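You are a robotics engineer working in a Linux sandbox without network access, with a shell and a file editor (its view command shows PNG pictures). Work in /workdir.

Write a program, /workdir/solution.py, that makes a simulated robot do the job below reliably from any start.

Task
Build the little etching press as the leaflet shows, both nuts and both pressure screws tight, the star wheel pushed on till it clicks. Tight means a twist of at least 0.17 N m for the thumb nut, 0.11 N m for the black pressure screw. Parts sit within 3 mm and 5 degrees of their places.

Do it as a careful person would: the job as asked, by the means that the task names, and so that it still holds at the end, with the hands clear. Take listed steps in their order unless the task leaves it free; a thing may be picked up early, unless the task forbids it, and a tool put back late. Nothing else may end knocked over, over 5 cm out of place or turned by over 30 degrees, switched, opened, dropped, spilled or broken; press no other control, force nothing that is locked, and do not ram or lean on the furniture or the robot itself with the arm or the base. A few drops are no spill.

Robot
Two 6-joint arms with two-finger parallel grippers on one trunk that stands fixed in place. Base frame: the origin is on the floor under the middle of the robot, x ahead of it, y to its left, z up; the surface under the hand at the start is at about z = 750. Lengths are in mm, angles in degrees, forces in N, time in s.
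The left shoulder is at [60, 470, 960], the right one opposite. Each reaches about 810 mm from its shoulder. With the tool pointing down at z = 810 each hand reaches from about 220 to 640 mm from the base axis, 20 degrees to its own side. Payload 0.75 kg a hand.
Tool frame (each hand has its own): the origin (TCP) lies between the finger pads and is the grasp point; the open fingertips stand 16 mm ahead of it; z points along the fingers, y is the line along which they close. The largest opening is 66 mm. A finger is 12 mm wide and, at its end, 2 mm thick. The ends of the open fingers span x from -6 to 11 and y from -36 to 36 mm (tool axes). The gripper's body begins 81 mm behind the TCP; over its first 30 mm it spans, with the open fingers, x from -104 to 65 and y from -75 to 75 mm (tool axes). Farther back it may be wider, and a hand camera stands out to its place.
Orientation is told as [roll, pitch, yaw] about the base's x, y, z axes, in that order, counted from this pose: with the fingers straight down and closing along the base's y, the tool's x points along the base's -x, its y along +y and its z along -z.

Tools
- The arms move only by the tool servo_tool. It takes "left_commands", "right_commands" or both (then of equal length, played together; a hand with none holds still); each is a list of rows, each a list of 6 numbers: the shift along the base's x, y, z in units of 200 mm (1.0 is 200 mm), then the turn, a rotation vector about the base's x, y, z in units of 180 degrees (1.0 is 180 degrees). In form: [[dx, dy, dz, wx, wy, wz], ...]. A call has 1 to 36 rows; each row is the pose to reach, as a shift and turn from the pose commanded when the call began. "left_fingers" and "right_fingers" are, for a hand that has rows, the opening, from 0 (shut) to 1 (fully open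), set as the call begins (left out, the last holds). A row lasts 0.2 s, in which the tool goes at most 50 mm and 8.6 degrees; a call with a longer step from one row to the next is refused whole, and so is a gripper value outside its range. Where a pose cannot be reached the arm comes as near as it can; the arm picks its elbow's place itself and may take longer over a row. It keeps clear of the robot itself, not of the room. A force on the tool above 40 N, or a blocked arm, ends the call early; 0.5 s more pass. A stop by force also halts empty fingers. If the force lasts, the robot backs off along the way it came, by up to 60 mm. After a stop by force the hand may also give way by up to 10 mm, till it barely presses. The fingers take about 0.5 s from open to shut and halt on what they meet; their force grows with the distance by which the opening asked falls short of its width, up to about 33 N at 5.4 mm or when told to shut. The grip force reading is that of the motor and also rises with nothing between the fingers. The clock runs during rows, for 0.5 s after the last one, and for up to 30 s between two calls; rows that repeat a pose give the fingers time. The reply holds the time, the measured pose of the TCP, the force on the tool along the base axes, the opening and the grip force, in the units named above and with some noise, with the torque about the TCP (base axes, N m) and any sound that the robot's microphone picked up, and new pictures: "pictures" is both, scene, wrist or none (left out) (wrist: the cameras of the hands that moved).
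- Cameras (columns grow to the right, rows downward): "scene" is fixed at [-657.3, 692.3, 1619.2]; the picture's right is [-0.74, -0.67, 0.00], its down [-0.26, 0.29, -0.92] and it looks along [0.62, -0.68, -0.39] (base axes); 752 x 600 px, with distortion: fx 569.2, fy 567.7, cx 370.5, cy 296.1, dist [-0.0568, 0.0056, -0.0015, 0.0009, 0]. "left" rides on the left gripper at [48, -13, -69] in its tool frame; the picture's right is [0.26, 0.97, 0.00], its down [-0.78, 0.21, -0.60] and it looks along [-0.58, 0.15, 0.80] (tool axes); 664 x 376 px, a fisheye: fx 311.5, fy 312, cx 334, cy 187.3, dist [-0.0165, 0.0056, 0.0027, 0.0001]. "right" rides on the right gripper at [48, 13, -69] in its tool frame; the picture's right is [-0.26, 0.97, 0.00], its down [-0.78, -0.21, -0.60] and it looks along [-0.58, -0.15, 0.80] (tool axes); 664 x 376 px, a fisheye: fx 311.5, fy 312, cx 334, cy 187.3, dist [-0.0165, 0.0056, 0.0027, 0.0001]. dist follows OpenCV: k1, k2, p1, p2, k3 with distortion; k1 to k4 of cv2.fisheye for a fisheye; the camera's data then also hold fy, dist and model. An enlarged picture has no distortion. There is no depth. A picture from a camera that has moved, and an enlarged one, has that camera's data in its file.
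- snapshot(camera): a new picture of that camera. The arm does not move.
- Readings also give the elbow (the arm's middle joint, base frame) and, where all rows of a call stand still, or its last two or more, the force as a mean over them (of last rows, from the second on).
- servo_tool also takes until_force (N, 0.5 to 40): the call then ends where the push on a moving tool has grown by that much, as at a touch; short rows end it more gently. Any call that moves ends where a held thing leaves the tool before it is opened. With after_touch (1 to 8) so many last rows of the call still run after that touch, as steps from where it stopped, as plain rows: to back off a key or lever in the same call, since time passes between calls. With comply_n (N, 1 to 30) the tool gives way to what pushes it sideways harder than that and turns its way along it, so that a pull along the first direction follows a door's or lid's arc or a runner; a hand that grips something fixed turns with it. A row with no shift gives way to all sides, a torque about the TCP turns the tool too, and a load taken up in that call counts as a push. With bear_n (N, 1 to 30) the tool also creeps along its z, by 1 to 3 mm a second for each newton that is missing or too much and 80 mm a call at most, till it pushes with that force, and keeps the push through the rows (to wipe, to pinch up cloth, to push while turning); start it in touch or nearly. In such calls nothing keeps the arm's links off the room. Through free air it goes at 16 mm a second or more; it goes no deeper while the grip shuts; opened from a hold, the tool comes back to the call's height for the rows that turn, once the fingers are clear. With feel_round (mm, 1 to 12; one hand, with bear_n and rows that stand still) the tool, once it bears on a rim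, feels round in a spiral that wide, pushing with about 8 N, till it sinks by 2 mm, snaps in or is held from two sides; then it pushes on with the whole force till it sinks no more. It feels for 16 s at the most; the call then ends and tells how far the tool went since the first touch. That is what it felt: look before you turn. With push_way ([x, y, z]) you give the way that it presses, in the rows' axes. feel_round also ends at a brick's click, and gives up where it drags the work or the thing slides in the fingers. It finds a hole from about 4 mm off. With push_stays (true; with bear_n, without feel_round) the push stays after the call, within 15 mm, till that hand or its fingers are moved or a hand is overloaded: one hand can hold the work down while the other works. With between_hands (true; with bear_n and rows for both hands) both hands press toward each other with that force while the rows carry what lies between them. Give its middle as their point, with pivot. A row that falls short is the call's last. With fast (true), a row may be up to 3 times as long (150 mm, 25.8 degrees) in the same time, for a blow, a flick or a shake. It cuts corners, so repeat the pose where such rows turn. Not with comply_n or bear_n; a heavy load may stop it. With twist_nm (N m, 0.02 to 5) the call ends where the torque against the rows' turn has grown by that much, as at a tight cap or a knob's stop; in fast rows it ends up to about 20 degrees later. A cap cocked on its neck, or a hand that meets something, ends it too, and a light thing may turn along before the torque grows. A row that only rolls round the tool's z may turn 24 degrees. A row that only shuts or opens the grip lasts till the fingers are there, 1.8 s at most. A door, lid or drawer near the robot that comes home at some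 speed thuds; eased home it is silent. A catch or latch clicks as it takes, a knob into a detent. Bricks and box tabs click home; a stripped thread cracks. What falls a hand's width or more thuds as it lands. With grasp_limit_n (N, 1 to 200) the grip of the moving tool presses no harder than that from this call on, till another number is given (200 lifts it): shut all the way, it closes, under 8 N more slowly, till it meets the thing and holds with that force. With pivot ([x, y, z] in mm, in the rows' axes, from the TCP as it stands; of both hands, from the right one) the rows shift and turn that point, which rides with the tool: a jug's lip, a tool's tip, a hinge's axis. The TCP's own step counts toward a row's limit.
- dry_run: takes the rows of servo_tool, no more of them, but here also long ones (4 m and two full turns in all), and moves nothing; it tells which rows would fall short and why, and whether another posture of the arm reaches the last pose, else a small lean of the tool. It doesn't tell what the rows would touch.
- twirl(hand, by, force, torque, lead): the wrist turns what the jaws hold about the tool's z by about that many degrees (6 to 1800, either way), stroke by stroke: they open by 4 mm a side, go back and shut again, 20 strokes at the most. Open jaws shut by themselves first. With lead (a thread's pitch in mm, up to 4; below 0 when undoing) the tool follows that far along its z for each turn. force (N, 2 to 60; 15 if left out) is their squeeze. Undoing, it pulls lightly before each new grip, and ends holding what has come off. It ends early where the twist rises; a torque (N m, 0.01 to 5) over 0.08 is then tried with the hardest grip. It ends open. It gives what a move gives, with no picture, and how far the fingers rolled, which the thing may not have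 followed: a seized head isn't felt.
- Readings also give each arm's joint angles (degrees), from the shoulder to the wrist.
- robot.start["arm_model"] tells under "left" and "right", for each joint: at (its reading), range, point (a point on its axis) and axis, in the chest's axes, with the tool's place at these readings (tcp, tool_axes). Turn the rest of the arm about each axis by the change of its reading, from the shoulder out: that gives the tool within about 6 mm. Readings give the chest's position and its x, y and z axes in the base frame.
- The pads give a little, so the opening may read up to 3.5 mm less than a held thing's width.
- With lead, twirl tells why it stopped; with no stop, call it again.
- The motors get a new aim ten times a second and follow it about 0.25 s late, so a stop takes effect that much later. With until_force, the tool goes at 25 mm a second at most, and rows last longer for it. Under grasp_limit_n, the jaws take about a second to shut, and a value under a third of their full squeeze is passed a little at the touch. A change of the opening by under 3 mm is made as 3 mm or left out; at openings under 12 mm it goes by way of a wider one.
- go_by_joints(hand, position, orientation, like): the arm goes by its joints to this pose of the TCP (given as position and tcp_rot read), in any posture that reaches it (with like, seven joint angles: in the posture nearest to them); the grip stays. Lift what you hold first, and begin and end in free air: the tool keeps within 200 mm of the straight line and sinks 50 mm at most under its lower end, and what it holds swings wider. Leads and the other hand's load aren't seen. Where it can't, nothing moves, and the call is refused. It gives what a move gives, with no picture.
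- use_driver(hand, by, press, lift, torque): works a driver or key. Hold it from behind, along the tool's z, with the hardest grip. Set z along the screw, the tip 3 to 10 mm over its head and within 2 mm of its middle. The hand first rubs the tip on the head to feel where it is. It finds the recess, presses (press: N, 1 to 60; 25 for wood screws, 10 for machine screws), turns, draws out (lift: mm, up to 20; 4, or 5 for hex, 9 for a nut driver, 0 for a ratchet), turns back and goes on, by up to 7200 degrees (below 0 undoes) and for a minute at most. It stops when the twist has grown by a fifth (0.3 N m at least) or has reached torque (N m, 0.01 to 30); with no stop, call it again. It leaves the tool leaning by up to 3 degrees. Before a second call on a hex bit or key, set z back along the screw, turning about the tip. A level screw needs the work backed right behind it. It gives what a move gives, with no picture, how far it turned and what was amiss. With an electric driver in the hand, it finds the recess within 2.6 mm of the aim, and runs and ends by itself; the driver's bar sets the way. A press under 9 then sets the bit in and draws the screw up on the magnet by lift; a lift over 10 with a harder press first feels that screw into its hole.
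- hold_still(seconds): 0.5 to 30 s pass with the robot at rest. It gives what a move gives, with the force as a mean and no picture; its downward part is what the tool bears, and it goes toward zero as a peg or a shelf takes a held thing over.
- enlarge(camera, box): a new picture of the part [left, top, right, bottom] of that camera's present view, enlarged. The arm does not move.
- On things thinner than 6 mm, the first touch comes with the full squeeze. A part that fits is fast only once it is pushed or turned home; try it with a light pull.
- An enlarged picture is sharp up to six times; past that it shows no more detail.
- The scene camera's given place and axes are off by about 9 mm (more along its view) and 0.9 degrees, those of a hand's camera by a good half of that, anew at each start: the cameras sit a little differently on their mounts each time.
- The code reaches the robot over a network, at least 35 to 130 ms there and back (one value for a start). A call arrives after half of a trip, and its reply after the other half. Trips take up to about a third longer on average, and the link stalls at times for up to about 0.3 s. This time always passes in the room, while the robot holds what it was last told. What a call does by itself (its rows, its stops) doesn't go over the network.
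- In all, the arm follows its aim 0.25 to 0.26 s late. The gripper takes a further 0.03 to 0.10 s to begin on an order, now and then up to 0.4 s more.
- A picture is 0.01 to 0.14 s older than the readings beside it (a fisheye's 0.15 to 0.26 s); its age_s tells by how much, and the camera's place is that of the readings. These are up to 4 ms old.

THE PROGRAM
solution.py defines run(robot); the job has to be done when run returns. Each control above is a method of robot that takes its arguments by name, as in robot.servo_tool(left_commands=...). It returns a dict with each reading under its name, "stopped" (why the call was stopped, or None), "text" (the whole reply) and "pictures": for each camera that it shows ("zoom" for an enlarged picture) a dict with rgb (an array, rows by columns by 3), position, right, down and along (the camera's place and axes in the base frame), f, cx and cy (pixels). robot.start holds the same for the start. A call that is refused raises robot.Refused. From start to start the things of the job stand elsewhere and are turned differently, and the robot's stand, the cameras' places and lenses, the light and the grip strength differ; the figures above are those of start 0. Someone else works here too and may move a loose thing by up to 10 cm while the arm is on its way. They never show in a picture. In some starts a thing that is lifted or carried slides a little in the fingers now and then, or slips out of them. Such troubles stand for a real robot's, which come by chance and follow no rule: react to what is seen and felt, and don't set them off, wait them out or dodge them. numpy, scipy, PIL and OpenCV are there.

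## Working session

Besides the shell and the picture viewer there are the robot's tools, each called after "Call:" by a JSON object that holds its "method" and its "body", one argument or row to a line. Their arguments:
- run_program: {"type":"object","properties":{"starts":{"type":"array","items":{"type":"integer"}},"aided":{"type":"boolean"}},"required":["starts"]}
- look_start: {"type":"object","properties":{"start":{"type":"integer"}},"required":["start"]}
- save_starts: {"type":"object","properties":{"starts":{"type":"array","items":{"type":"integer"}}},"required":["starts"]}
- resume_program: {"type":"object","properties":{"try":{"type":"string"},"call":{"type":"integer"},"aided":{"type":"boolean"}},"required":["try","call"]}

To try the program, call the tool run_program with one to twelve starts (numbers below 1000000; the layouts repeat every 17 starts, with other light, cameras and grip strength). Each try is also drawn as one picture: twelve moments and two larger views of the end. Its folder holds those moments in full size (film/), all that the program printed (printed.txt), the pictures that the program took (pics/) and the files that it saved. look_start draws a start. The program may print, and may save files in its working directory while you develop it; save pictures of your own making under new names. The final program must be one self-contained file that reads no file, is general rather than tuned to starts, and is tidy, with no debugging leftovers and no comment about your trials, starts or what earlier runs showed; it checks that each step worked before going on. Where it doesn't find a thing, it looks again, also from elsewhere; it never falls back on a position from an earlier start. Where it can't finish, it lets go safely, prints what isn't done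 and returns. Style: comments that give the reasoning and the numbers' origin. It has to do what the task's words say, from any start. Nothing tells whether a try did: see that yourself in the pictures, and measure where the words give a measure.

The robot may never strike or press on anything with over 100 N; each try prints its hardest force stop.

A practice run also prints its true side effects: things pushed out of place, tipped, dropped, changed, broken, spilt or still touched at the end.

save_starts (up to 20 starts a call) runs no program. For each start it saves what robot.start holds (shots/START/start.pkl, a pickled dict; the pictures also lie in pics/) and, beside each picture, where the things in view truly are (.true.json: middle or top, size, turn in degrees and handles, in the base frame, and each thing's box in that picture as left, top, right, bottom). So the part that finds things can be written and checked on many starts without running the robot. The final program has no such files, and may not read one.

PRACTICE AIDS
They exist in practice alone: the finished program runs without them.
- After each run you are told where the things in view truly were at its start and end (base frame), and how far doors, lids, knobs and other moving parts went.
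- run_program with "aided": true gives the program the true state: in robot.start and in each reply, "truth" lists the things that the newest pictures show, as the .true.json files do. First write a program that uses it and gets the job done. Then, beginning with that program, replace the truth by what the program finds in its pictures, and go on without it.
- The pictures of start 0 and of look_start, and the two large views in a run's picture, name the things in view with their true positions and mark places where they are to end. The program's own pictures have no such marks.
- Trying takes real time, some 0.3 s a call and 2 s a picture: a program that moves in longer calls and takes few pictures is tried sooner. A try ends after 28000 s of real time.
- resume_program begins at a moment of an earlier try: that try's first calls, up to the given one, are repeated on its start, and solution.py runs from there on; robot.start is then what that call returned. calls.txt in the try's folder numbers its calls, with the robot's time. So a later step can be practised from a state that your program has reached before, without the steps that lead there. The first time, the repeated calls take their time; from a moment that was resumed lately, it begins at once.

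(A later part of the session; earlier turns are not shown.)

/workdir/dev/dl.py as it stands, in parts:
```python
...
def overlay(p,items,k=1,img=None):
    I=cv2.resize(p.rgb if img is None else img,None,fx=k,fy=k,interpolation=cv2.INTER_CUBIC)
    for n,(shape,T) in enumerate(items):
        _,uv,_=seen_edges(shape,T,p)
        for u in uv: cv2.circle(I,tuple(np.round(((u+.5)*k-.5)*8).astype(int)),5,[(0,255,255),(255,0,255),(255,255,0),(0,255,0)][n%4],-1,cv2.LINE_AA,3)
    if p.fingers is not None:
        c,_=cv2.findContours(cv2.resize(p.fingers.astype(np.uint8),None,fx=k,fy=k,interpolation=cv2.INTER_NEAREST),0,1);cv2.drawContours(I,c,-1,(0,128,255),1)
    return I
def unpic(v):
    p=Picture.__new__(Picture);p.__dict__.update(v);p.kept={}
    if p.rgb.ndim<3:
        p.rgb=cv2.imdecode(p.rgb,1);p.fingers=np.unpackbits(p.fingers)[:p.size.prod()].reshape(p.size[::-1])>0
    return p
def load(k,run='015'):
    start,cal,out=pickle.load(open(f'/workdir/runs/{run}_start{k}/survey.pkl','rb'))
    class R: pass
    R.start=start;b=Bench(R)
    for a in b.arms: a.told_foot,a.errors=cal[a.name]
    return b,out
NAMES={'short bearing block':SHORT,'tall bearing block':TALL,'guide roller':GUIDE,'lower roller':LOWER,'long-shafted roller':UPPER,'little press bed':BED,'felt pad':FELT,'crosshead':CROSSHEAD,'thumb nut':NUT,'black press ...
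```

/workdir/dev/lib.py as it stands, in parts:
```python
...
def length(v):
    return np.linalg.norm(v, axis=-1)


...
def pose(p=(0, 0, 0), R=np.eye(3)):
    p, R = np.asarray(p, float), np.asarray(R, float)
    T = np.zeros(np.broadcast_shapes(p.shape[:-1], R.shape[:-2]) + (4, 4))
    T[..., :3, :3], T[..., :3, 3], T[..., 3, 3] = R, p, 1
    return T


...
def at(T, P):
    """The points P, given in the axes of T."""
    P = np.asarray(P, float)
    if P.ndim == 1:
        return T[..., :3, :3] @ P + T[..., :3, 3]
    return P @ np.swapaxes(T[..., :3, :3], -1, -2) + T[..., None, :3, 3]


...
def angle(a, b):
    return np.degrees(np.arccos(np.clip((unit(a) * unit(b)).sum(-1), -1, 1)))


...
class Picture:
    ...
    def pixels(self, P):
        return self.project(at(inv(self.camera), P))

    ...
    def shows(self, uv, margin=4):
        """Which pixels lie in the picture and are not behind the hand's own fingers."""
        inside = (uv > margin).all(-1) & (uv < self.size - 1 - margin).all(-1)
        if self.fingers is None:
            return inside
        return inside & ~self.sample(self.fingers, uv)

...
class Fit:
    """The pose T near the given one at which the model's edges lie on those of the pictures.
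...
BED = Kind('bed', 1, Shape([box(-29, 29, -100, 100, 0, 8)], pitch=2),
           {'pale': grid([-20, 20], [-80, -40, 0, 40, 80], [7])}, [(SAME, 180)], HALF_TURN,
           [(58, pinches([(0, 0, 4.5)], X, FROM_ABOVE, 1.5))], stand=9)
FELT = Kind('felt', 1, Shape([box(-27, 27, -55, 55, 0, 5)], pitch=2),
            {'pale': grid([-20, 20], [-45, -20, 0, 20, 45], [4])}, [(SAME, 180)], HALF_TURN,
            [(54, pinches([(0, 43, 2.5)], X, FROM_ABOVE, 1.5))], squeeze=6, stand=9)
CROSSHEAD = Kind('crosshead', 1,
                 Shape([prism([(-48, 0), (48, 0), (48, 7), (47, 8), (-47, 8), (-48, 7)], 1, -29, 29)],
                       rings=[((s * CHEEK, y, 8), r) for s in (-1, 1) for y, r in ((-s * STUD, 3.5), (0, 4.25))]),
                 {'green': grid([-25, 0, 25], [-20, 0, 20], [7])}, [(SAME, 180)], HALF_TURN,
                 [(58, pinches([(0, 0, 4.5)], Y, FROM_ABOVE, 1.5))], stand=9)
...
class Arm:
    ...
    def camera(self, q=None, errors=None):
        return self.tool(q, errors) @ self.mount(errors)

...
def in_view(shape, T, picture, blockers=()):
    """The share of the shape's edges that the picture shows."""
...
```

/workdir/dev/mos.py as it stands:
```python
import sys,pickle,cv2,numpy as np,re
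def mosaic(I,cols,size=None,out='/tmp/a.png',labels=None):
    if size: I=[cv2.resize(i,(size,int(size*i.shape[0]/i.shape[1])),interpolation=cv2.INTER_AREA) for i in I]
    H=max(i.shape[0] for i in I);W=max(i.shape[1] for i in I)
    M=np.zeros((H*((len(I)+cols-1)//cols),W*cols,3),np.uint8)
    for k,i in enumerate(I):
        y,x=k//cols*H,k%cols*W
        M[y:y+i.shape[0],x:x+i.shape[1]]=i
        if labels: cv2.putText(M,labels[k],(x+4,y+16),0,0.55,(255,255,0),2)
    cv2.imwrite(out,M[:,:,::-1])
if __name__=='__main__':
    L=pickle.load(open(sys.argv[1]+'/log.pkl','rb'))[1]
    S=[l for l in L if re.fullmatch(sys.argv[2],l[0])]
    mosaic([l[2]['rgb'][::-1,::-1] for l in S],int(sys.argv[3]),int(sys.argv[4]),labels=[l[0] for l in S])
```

```bash
cd /workdir/dev; python - <<'E'
from dl import *
I=[]
for k in (2,4,5,9,13,16):
    b,out=load(k)
    for h,pv,zs in out:
        for t,zv in zs:
            K=NAMES[t['name']]
            if K in(BED,FELT,CROSSHEAD):
                z=unpic(zv);w=t['w']-5*Z;T=pose(w-K.shape.middle)
                if in_view(K.shape,T,z)<.8: continue
                f=Fit(K.shape,T,[z],[3,3,.05,.1,.1,2],3)
                e=z.camera[:3,3];C=at(f.T,K.shape.corners);c=C[np.argmin(length(C-e))]
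                uv=z.pixels(c);r=int(12*z.f[0]/length(c-e));im=overlay(z,[(K.shape,f.T)],4)
                if not z.shows(uv,r): continue
                I.append((K.name,cv2.resize(cv2.getRectSubPix(im,(8*r,8*r),tuple(uv*4.)),(300,300)),'%d %.2f %d'%(k,f.score,angle(e-c,Z))))
I=sum([[i for i in I if i[0]==n][:5] for n in('bed','felt','crosshead')],[])
mosaic([i[1] for i in I],5,labels=[i[2] for i in I])
E
```

```text
(no output)
```

```bash
cd /workdir; ls; ls src dev; wc -l src/*
```

```text
dev
pics
runs
shots
solution.py
src
start0
dev:
__pycache__
build.py
c1.py
c2.py
core.py
dl.py
dv.py
err7left.pkl
err7right.pkl
ex.py
f1.py
f2.py
g1.py
g2.py
g3.py
k1.pkl
k1.py
k2.pkl
k2.py
k3.py
kin.py
kin0.py
lib.py
mos.py
p1.py
p2.py
p3.py
s1.py
s2.py
s2b.py
s3.py
t1.py
t2.py
truth.py
x_cal.py
x_survey.py

src:
05_dev.py
10_geometry.py
20_pictures.py
30_models.py
40_arm.py
50_site.py
60_search.py
    5 src/05_dev.py
  179 src/10_geometry.py
  191 src/20_pictures.py
  186 src/30_models.py
  225 src/40_arm.py
  220 src/50_site.py
  165 src/60_search.py
 1171 total
```

```bash
cd /workdir; cat src/00* src/10* src/20*
```

```text
import numpy as np
import cv2
from scipy.ndimage import gaussian_filter1d
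from scipy.spatial import ConvexHull
from scipy.spatial.transform import Rotation

cv2.setNumThreads(1)

# ---------------------------------------------------------------------------------------------
# Poses are 4 x 4 matrices, in mm and degrees; most helpers also take stacks of them.
# ---------------------------------------------------------------------------------------------
X, Y, Z = np.eye(3)
SAME = np.eye(4)


def length(v):
    return np.linalg.norm(v, axis=-1)


def unit(v):
    v = np.asarray(v, float)
    return v / np.maximum(length(v), 1e-12)[..., None]


def pose(p=(0, 0, 0), R=np.eye(3)):
    p, R = np.asarray(p, float), np.asarray(R, float)
    T = np.zeros(np.broadcast_shapes(p.shape[:-1], R.shape[:-2]) + (4, 4))
    T[..., :3, :3], T[..., :3, 3], T[..., 3, 3] = R, p, 1
    return T


def turn(axis, degrees):
    K = np.cross(np.eye(3), unit(axis)[..., None, :])
    a = np.radians(degrees)[..., None, None]
    return pose(R=np.eye(3) + np.sin(a) * K + (1 - np.cos(a)) * K @ K)


def inv(T):
    R = np.swapaxes(T[..., :3, :3], -1, -2)
    return pose(-(R @ T[..., :3, 3:])[..., 0], R)


def at(T, P):
    """The points P, given in the axes of T."""
    P = np.asarray(P, float)
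    if P.ndim == 1:
        return T[..., :3, :3] @ P + T[..., :3, 3]
    return P @ np.swapaxes(T[..., :3, :3], -1, -2) + T[..., None, :3, 3]


def step(x):
    """The pose of six numbers: a shift and a rotation vector."""
    x = np.asarray(x, float)
    return pose(x[..., :3]) @ turn(x[..., 3:], length(x[..., 3:]))


def as_step(T):
    w = Rotation.from_matrix(T[..., :3, :3].reshape(-1, 3, 3)).as_rotvec(degrees=True)
    return np.concatenate([T[..., :3, 3], w.reshape(T.shape[:-2] + (3,))], -1)


def angle(a, b):
    return np.degrees(np.arccos(np.clip((unit(a) * unit(b)).sum(-1), -1, 1)))


def between(a, b, pitch):
    """Points from a to b, both included, at most pitch apart."""
    a, b = np.asarray(a, float), np.asarray(b, float)
    return np.linspace(a, b, int(length(b - a) / pitch) + 2)


# ---------------------------------------------------------------------------------------------
# Solid models, built of convex pieces.
# ---------------------------------------------------------------------------------------------
def loft(bottom, top):
    """The corners and edges of the solid between two outlines."""
    n = len(bottom)
    edges = [e for i in range(n) for e in ((i, (i + 1) % n), (n + i, n + (i + 1) % n), (i, n + i))]
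    return np.vstack([bottom, top]).astype(float), edges


def prism(outline, axis, lo, hi):
    outline = np.array(outline, float)
    return loft(np.insert(outline, axis, lo, 1), np.insert(outline, axis, hi, 1))


def box(x0, x1, y0, y1, z0, z1):
    return prism([(x0, y0), (x1, y0), (x1, y1), (x0, y1)], 2, z0, z1)


def lathe(profile, T=SAME):
    """The cones of a turned part from its (z, radius) profile."""
    return [(T, *a, *b) for a, b in zip(profile, profile[1:]) if b[0] > a[0]]


def circle(centre, r, n, T=SAME):
    a = np.arange(n) * 2 * np.pi / n
    out = np.c_[np.cos(a), np.sin(a), 0 * a]
    return at(T, centre + r * out), np.cross(Z, out) @ T[:3, :3].T


class Shape:
    """A solid that can tell what it hides and which of its edges an eye sees."""
    SKEW = np.array([.36, .48, .8])     # any direction that no edge has

    def __init__(self, prisms=(), cones=(), balls=(), rings=(), lines=(), pitch=1.0):
        self.cones, self.balls, self.pitch = cones, balls, pitch
        self.bodies = [V for V, _ in prisms]
        self.bodies += [np.vstack([circle(z0 * Z, r0, 16, T)[0], circle(z1 * Z, r1, 16, T)[0]])
                        for T, z0, r0, z1, r1 in cones]
        self.bodies += [np.vstack([circle(c + r * np.sin(a) * Z, r * np.cos(a), 8)[0]
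                                   for a in (-1.2, -.45, .45, 1.2)]) for c, r in balls]
        self.corners = np.vstack(self.bodies)
        self.middle = (self.corners.min(0) + self.corners.max(0)) / 2
        self.radius = length(self.corners - self.middle).max()
        planes = [np.unique(ConvexHull(V).equations.round(6), axis=0) for V in self.bodies]
        self.planes = np.vstack(planes).astype(np.float32)
        self.first = np.cumsum([0] + [len(p) for p in planes[:-1]])

        pieces = [self.line(V[i], V[j]) for V, edges in prisms for i, j in edges]
        if pieces:
            # Where two pieces meet flush, half or all of a small ring round the seam is solid: no edge.
            P, D = map(np.vstack, zip(*pieces))
            u = unit(np.cross(D, self.SKEW))
            solid = sum(self.holds(P + .15 * (np.cos(a) * u + np.sin(a) * np.cross(D, u))).astype(int)
                        for a in np.arange(24) * np.pi / 12 + .05)
            keep = (np.abs(solid - 12) > 1) & (solid < 23)
            pieces = [(P[keep], D[keep])]
        pieces += [self.line(*np.array(ends, float)) for ends in lines]
        rims = {(id(T), z, r): (z * Z, r, T) for T, z0, r0, z1, r1 in cones for z, r in ((z0, r0), (z1, r1))}
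        for centre, r, T in list(rims.values()) + [(np.array(c, float), r, SAME) for c, r in rings]:
            pieces.append(circle(centre, r, max(int(2 * np.pi * r / pitch), 12), T))
        self.P, self.D = map(np.vstack, zip(*pieces))
        self.sketches = {}

    def line(self, a, b):
        n = max(int(round(length(b - a) / self.pitch)), 1)
        return a + np.outer((np.arange(n) + .5) / n, b - a), np.tile(unit(b - a), (n, 1))

    def holds(self, P, grow=0.):
        heights = P.astype(np.float32) @ self.planes[:, :3].T + self.planes[:, 3]
        return (np.maximum.reduceat(heights, self.first, axis=1) < grow).any(1)

    def hides(self, P, eye, grow=-.08):
        """Which lines of sight from the eye to the points P pass through the solid."""
        normals, offsets = self.planes[:, :3], self.planes[:, 3] - np.float32(grow)
        s, e = P.astype(np.float32) @ normals.T + offsets, normals @ eye.astype(np.float32) + offsets
        with np.errstate(divide='ignore', invalid='ignore'):
            t = s / (s - e)
        enter = np.maximum.reduceat(np.where(s > 0, np.where(e > 0, 2, t), 0), self.first, axis=1)
        leave = np.minimum.reduceat(np.where((s <= 0) & (e > 0), t, 1), self.first, axis=1)
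        return (enter < leave).any(1)

    def edges(self, eye):
        """Points and directions of the edges and outlines that the eye sees."""
        pieces = [(self.P, self.D)]
        for T, z0, r0, z1, r1 in self.cones:
            e = at(inv(T), eye)
            c = (r0 + (r1 - r0) / (z1 - z0) * (e[2] - z0)) / max(np.hypot(e[0], e[1]), 1e-6)
            if abs(c) < .98:
                for a in np.arctan2(e[1], e[0]) + np.arccos(c) * np.array([1, -1]):
                    out = np.array([np.cos(a), np.sin(a), 0])
                    pieces.append(self.line(*at(T, [r0 * out + z0 * Z, r1 * out + z1 * Z])))
        for c, r in self.balls:
            w, k = unit(eye - c), r / length(eye - c)
            u = unit(np.cross(w, self.SKEW))
            pieces.append(circle(r * k * Z, r * np.sqrt(1 - k * k), 24, pose(c, np.c_[u, np.cross(w, u), w])))
        P, D = map(np.vstack, zip(*pieces))
        seen = ~self.hides(P, eye)
        return P[seen], D[seen]

    def sketch(self, eye):
        """Some 70 of those edge points, kept for directions about 12 degrees apart: for quick searches."""
        key = tuple(np.round(unit(eye - self.middle) * 5).astype(int))
        if key not in self.sketches:
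            P, D = self.edges(self.middle + 250 * unit(np.array(key) + .1))
            pick = np.linspace(0, len(P) - 1, 70).astype(int)
            self.sketches[key] = P[pick], D[pick]
        return self.sketches[key]


# ---------------------------------------------------------------------------------------------
# Pictures, and fitting a model's edges to them.
# ---------------------------------------------------------------------------------------------
class Picture:
    """A hand camera's picture. Whoever takes it adds q (the joints) and camera (its pose)."""

    def __init__(self, data):
        self.rgb = np.asarray(data['rgb'])
        self.size = np.array(self.rgb.shape[1::-1])
        self.f = np.array([data['f'], data.get('fy', data['f'])])
        self.centre = np.array([data['cx'], data['cy']]) - .5       # pixel middles lie at halves
        self.bend = np.r_[data['dist'][3::-1], 1] if data.get('model') == 'fisheye' else None
        U, _, Vt = np.linalg.svd(np.c_[data['right'], data['down'], data['along']])
        self.told = pose(data['position'], U @ Vt)
        self.q = self.camera = self.fingers = None
        self.kept = {}

    def project(self, P):
        """Pixels of points given in the camera's axes."""
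        if self.bend is None:
            return self.centre + self.f * P[..., :2] / np.maximum(P[..., 2:], 1e-3)
        r = np.maximum(length(P[..., :2]), 1e-9)
        a = np.minimum(np.arctan2(r, P[..., 2]), 1.5)
        return self.centre + self.f * P[..., :2] * (a * np.polyval(self.bend, a * a) / r)[..., None]

    def rays(self, uv):
        m = (np.asarray(uv, float) - self.centre) / self.f
        if self.bend is None:
            return unit(np.concatenate([m, np.ones_like(m[..., :1])], -1))
        a = d = np.maximum(length(m), 1e-9)[..., None]
        for _ in range(6):
            a = d / np.polyval(self.bend, a * a)
        return np.concatenate([m / d * np.sin(a), np.cos(a)], -1)

    def pixels(self, P):
        return self.project(at(inv(self.camera), P))

    def on_plane(self, uv, z):
        """Where the pixels' rays meet the level z."""
        eye, rays = self.camera[:3, 3], self.rays(uv) @ self.camera[:3, :3].T
        return eye + rays * ((z - eye[2]) / np.minimum(rays[..., 2], -.05))[..., None]

    def shows(self, uv, margin=4):
        """Which pixels lie in the picture and are not behind the hand's own fingers."""
        inside = (uv > margin).all(-1) & (uv < self.size - 1 - margin).all(-1)
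        if self.fingers is None:
            return inside
        return inside & ~self.sample(self.fingers, uv)

    def sample(self, layer, uv):
        u, v = np.moveaxis(np.clip(uv + .5, 0, self.size - 1).astype(int), -1, 0)
        return layer[v, u]

    def blurred(self, scale):
        if scale not in self.kept:
            self.kept[scale] = cv2.GaussianBlur(self.rgb.astype(np.float32), (0, 0), .6 * scale)
        return self.kept[scale]

    def colour(self, name):
        """A mask of the pixels of that colour. The bounds are wide, as each camera has its own cast."""
        if name not in self.kept:
            hue, saturation, value = cv2.split(cv2.cvtColor(self.blurred(1) / 255, cv2.COLOR_RGB2HSV))
            bright = np.percentile(value[::4, ::4], 80)
            lit = value > .12 * bright
            mask = {'green': lambda: (abs(hue - 150) < 40) & (saturation > .2) & lit,
                    'red': lambda: (abs(hue - 182) > 164) & (saturation > .45) & lit,
                    'brass': lambda: (abs(hue - 43) < 21) & (saturation > .55) & lit,
                    'wood': lambda: (abs(hue - 30) < 12) & (saturation > .35) & lit,
                    'black': lambda: (value < .5 * bright) & ((saturation < .3) | ~lit),
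                    'pale': lambda: saturation < .45}[name]()
            self.kept[name] = mask if self.fingers is None else mask & ~self.fingers
        return self.kept[name]

    def edge_maps(self, scale):
        """For eight directions, how clear an edge of that direction lies within a pixel; the picture
        is shrunk by scale. Edges across the direction count against it, so that clutter scores low."""
        if ('edges', scale) not in self.kept:
            small = cv2.resize(self.rgb, None, fx=1 / scale, fy=1 / scale, interpolation=cv2.INTER_AREA)
            small = cv2.GaussianBlur(small.astype(np.float32), (0, 0), .6)
            gx, gy = (cv2.Sobel(small, -1, *order, scale=1 / 8) for order in ((1, 0), (0, 1)))
            xx, yy, xy = (gx * gx).sum(2), (gy * gy).sum(2), (gx * gy).sum(2)
            contrast = (xx + yy) / (small.mean(2) + 25) ** 2
            strength = contrast / (contrast + .05 ** 2)
            twice = np.arctan2(2 * xy, xx - yy)
            if self.fingers is not None:
                strength *= cv2.resize(self.fingers.astype(np.uint8), small.shape[1::-1]) == 0
            maps = np.array([cv2.dilate(strength * np.maximum(np.cos(twice - k * np.pi / 4), 0) ** 3,
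                                        np.ones((3, 3))) for k in range(8)])
            self.kept['edges', scale] = (maps - .3 * np.roll(maps, 4, 0)).astype(np.float16)
        return self.kept['edges', scale]

    def edges_across(self, uv, normal, reach):
        """Where the picture has edges along each normal within reach pixels, and how clear (0 to 1)."""
        scale = max(1, int(reach / 8))
        n = int(np.ceil(reach / scale)) + 3
        d, along = np.arange(-n, n + 1) * scale, normal[:, ::-1] * [1, -1]
        profile = 0
        for t in (-3, -1.5, 0, 1.5, 3):
            m = (uv[:, None] + t * scale ** .5 * along[:, None] + d[:, None] * normal[:, None]).astype(np.float32)
            profile += cv2.remap(self.blurred(scale), m[..., 0], m[..., 1], cv2.INTER_LINEAR,
                                 borderMode=cv2.BORDER_REPLICATE) / 5
        slope = length(gaussian_filter1d(profile, .8, axis=1, order=1))
        a, b, c = slope[:, 2:-4], slope[:, 3:-3], slope[:, 4:-2]
        peak = (b > a) & (b >= c)
        where = d[3:-3] + scale * np.where(peak, .5 * (a - c) / np.minimum(a - 2 * b + c, -1e-9), 0)
        contrast = (b / (profile[:, 3:-3].mean(2) + 25)) ** 2
        return where, np.where(peak, contrast / (contrast + .03 ** 2), 0)


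NUDGES = step(np.eye(6) * .01)


def seen_edges(shape, T, picture, blockers=()):
    """The model's edge points that the picture should show, their pixels and the edges' normals there."""
    Tc = inv(picture.camera) @ T
    P, D = shape.edges(inv(Tc)[:3, 3])
    uv = picture.project(at(Tc, P))
    along = picture.project(at(Tc, P + D)) - uv
    seen = picture.shows(uv) & (length(along) > .25 * picture.f[0] / length(at(Tc, P)))
    for other, place in blockers:
        if seen.any():
            seen[seen] = ~other.hides(at(inv(place) @ T, P[seen]), at(inv(place), picture.camera[:3, 3]))
    return P[seen], uv[seen], unit(along[seen])[:, ::-1] * [1, -1]


class Fit:
    """The pose T near the given one at which the model's edges lie on those of the pictures.

    doubt holds the standard deviations of the expected pose (shift of its middle, turn), along `axes`.
    The search begins `span` mm to both sides of each edge and narrows to 3 pixels. score is the mean
    clearness of the edges found within about a pixel: over 0.5 for the right thing, about 0.3 for
    anything else. evidence also counts their length, to choose between models."""

    def __init__(self, shape, T, pictures, doubt, span, blockers=(), expected=None, axes=SAME):
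        self.T, self.score, self.count, self.evidence = T, 0, 0, 0
        expected = T if expected is None else expected
        R = (inv(axes) @ expected)[:3, :3]
        A = np.block([[R, R @ np.cross(np.eye(3), np.radians(shape.middle)).T], [0 * R, R]]) / np.c_[doubt]
        self.weight = prior = A.T @ A
        picture = pictures[-1]
        reach = min(span * picture.f[0] / length(at(T, shape.middle) - picture.camera[:3, 3]), 48)
        for reach in np.geomspace(max(reach, 4), 3, int(np.log(max(reach, 4) / 3) / .4) + 2):
            rows = []
            for picture in pictures:
                P, uv, normal = seen_edges(shape, self.T, picture, blockers)
                if len(P):
                    moved = picture.project(at(inv(picture.camera) @ self.T @ NUDGES, P))
                    rows.append((((moved - uv) * normal).sum(2).T / .01, *picture.edges_across(uv, normal, reach)))
            if not rows:
                self.score = self.count = self.evidence = 0
                return
            J, where, clear = map(np.concatenate, zip(*rows))
            off, x, i = as_step(inv(expected) @ self.T), np.zeros(6), np.arange(len(J))
            for spread in reach * np.array([.7, .6, .5, .42, .35, .3, .3]):
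                pull = clear * np.exp(-.5 * ((where - (J @ x)[:, None]) / spread) ** 2)
                best = pull.argmax(1)
                weighted = J.T * pull[i, best] / (2 * spread) ** 2
                self.weight = prior + weighted @ J
                x = np.linalg.solve(self.weight, weighted @ where[i, best] - prior @ off)
            self.T = self.T @ step(x)
            self.score = (clear * np.exp(-.5 * ((where - (J @ x)[:, None]) / 1.2) ** 2)).max(1).mean()
            self.count = len(J)
            self.evidence = (self.score - .3) * self.count * shape.pitch


def slide(shape, poses, picture, within):
    """Slides the sketch of each pose over the picture by up to `within` mm. Gives the best scores and
    the poses, shifted on their level to where they score so, best first."""
    Tc = inv(picture.camera) @ poses
    middle = at(Tc, shape.middle)
    per_mm = picture.f[0] / np.median(length(middle))
    scale = max(1, int(round(shape.radius * per_mm / 24)))
    maps = picture.edge_maps(scale)
    P, D = map(np.array, zip(*[shape.sketch(eye) for eye in inv(Tc)[:, :3, 3]]))
    uv = picture.project(at(Tc, P))
    along = picture.project(at(Tc, P + D)) - uv
    direction = np.round(np.arctan2(-along[..., 0], along[..., 1]) * 8 / np.pi).astype(int) % 8
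    n = int(within * per_mm / scale / 2) + 1
    shifts = 2 * (np.indices((2 * n + 1, 2 * n + 1)).reshape(2, -1).T - n)
    spots = np.round((uv + .5) / scale - .5).astype(np.int32)
    scores, best = [], []
    for k, (u, v) in zip(direction, np.swapaxes(spots, 1, 2)):
        score = maps[k, np.clip(v + shifts[:, 1:], 0, maps.shape[1] - 1),
                     np.clip(u + shifts[:, :1], 0, maps.shape[2] - 1)].mean(1, dtype=np.float32)
        scores.append(score.max())
        best.append(shifts[score.argmax()])
    middles, order = at(poses, shape.middle), np.argsort(scores)[::-1]
    found = picture.on_plane(picture.project(middle) + scale * np.array(best), middles[:, 2])
    return np.array(scores)[order], (pose(found - middles) @ poses)[order]cat: 'src/00*': No such file or directory
```

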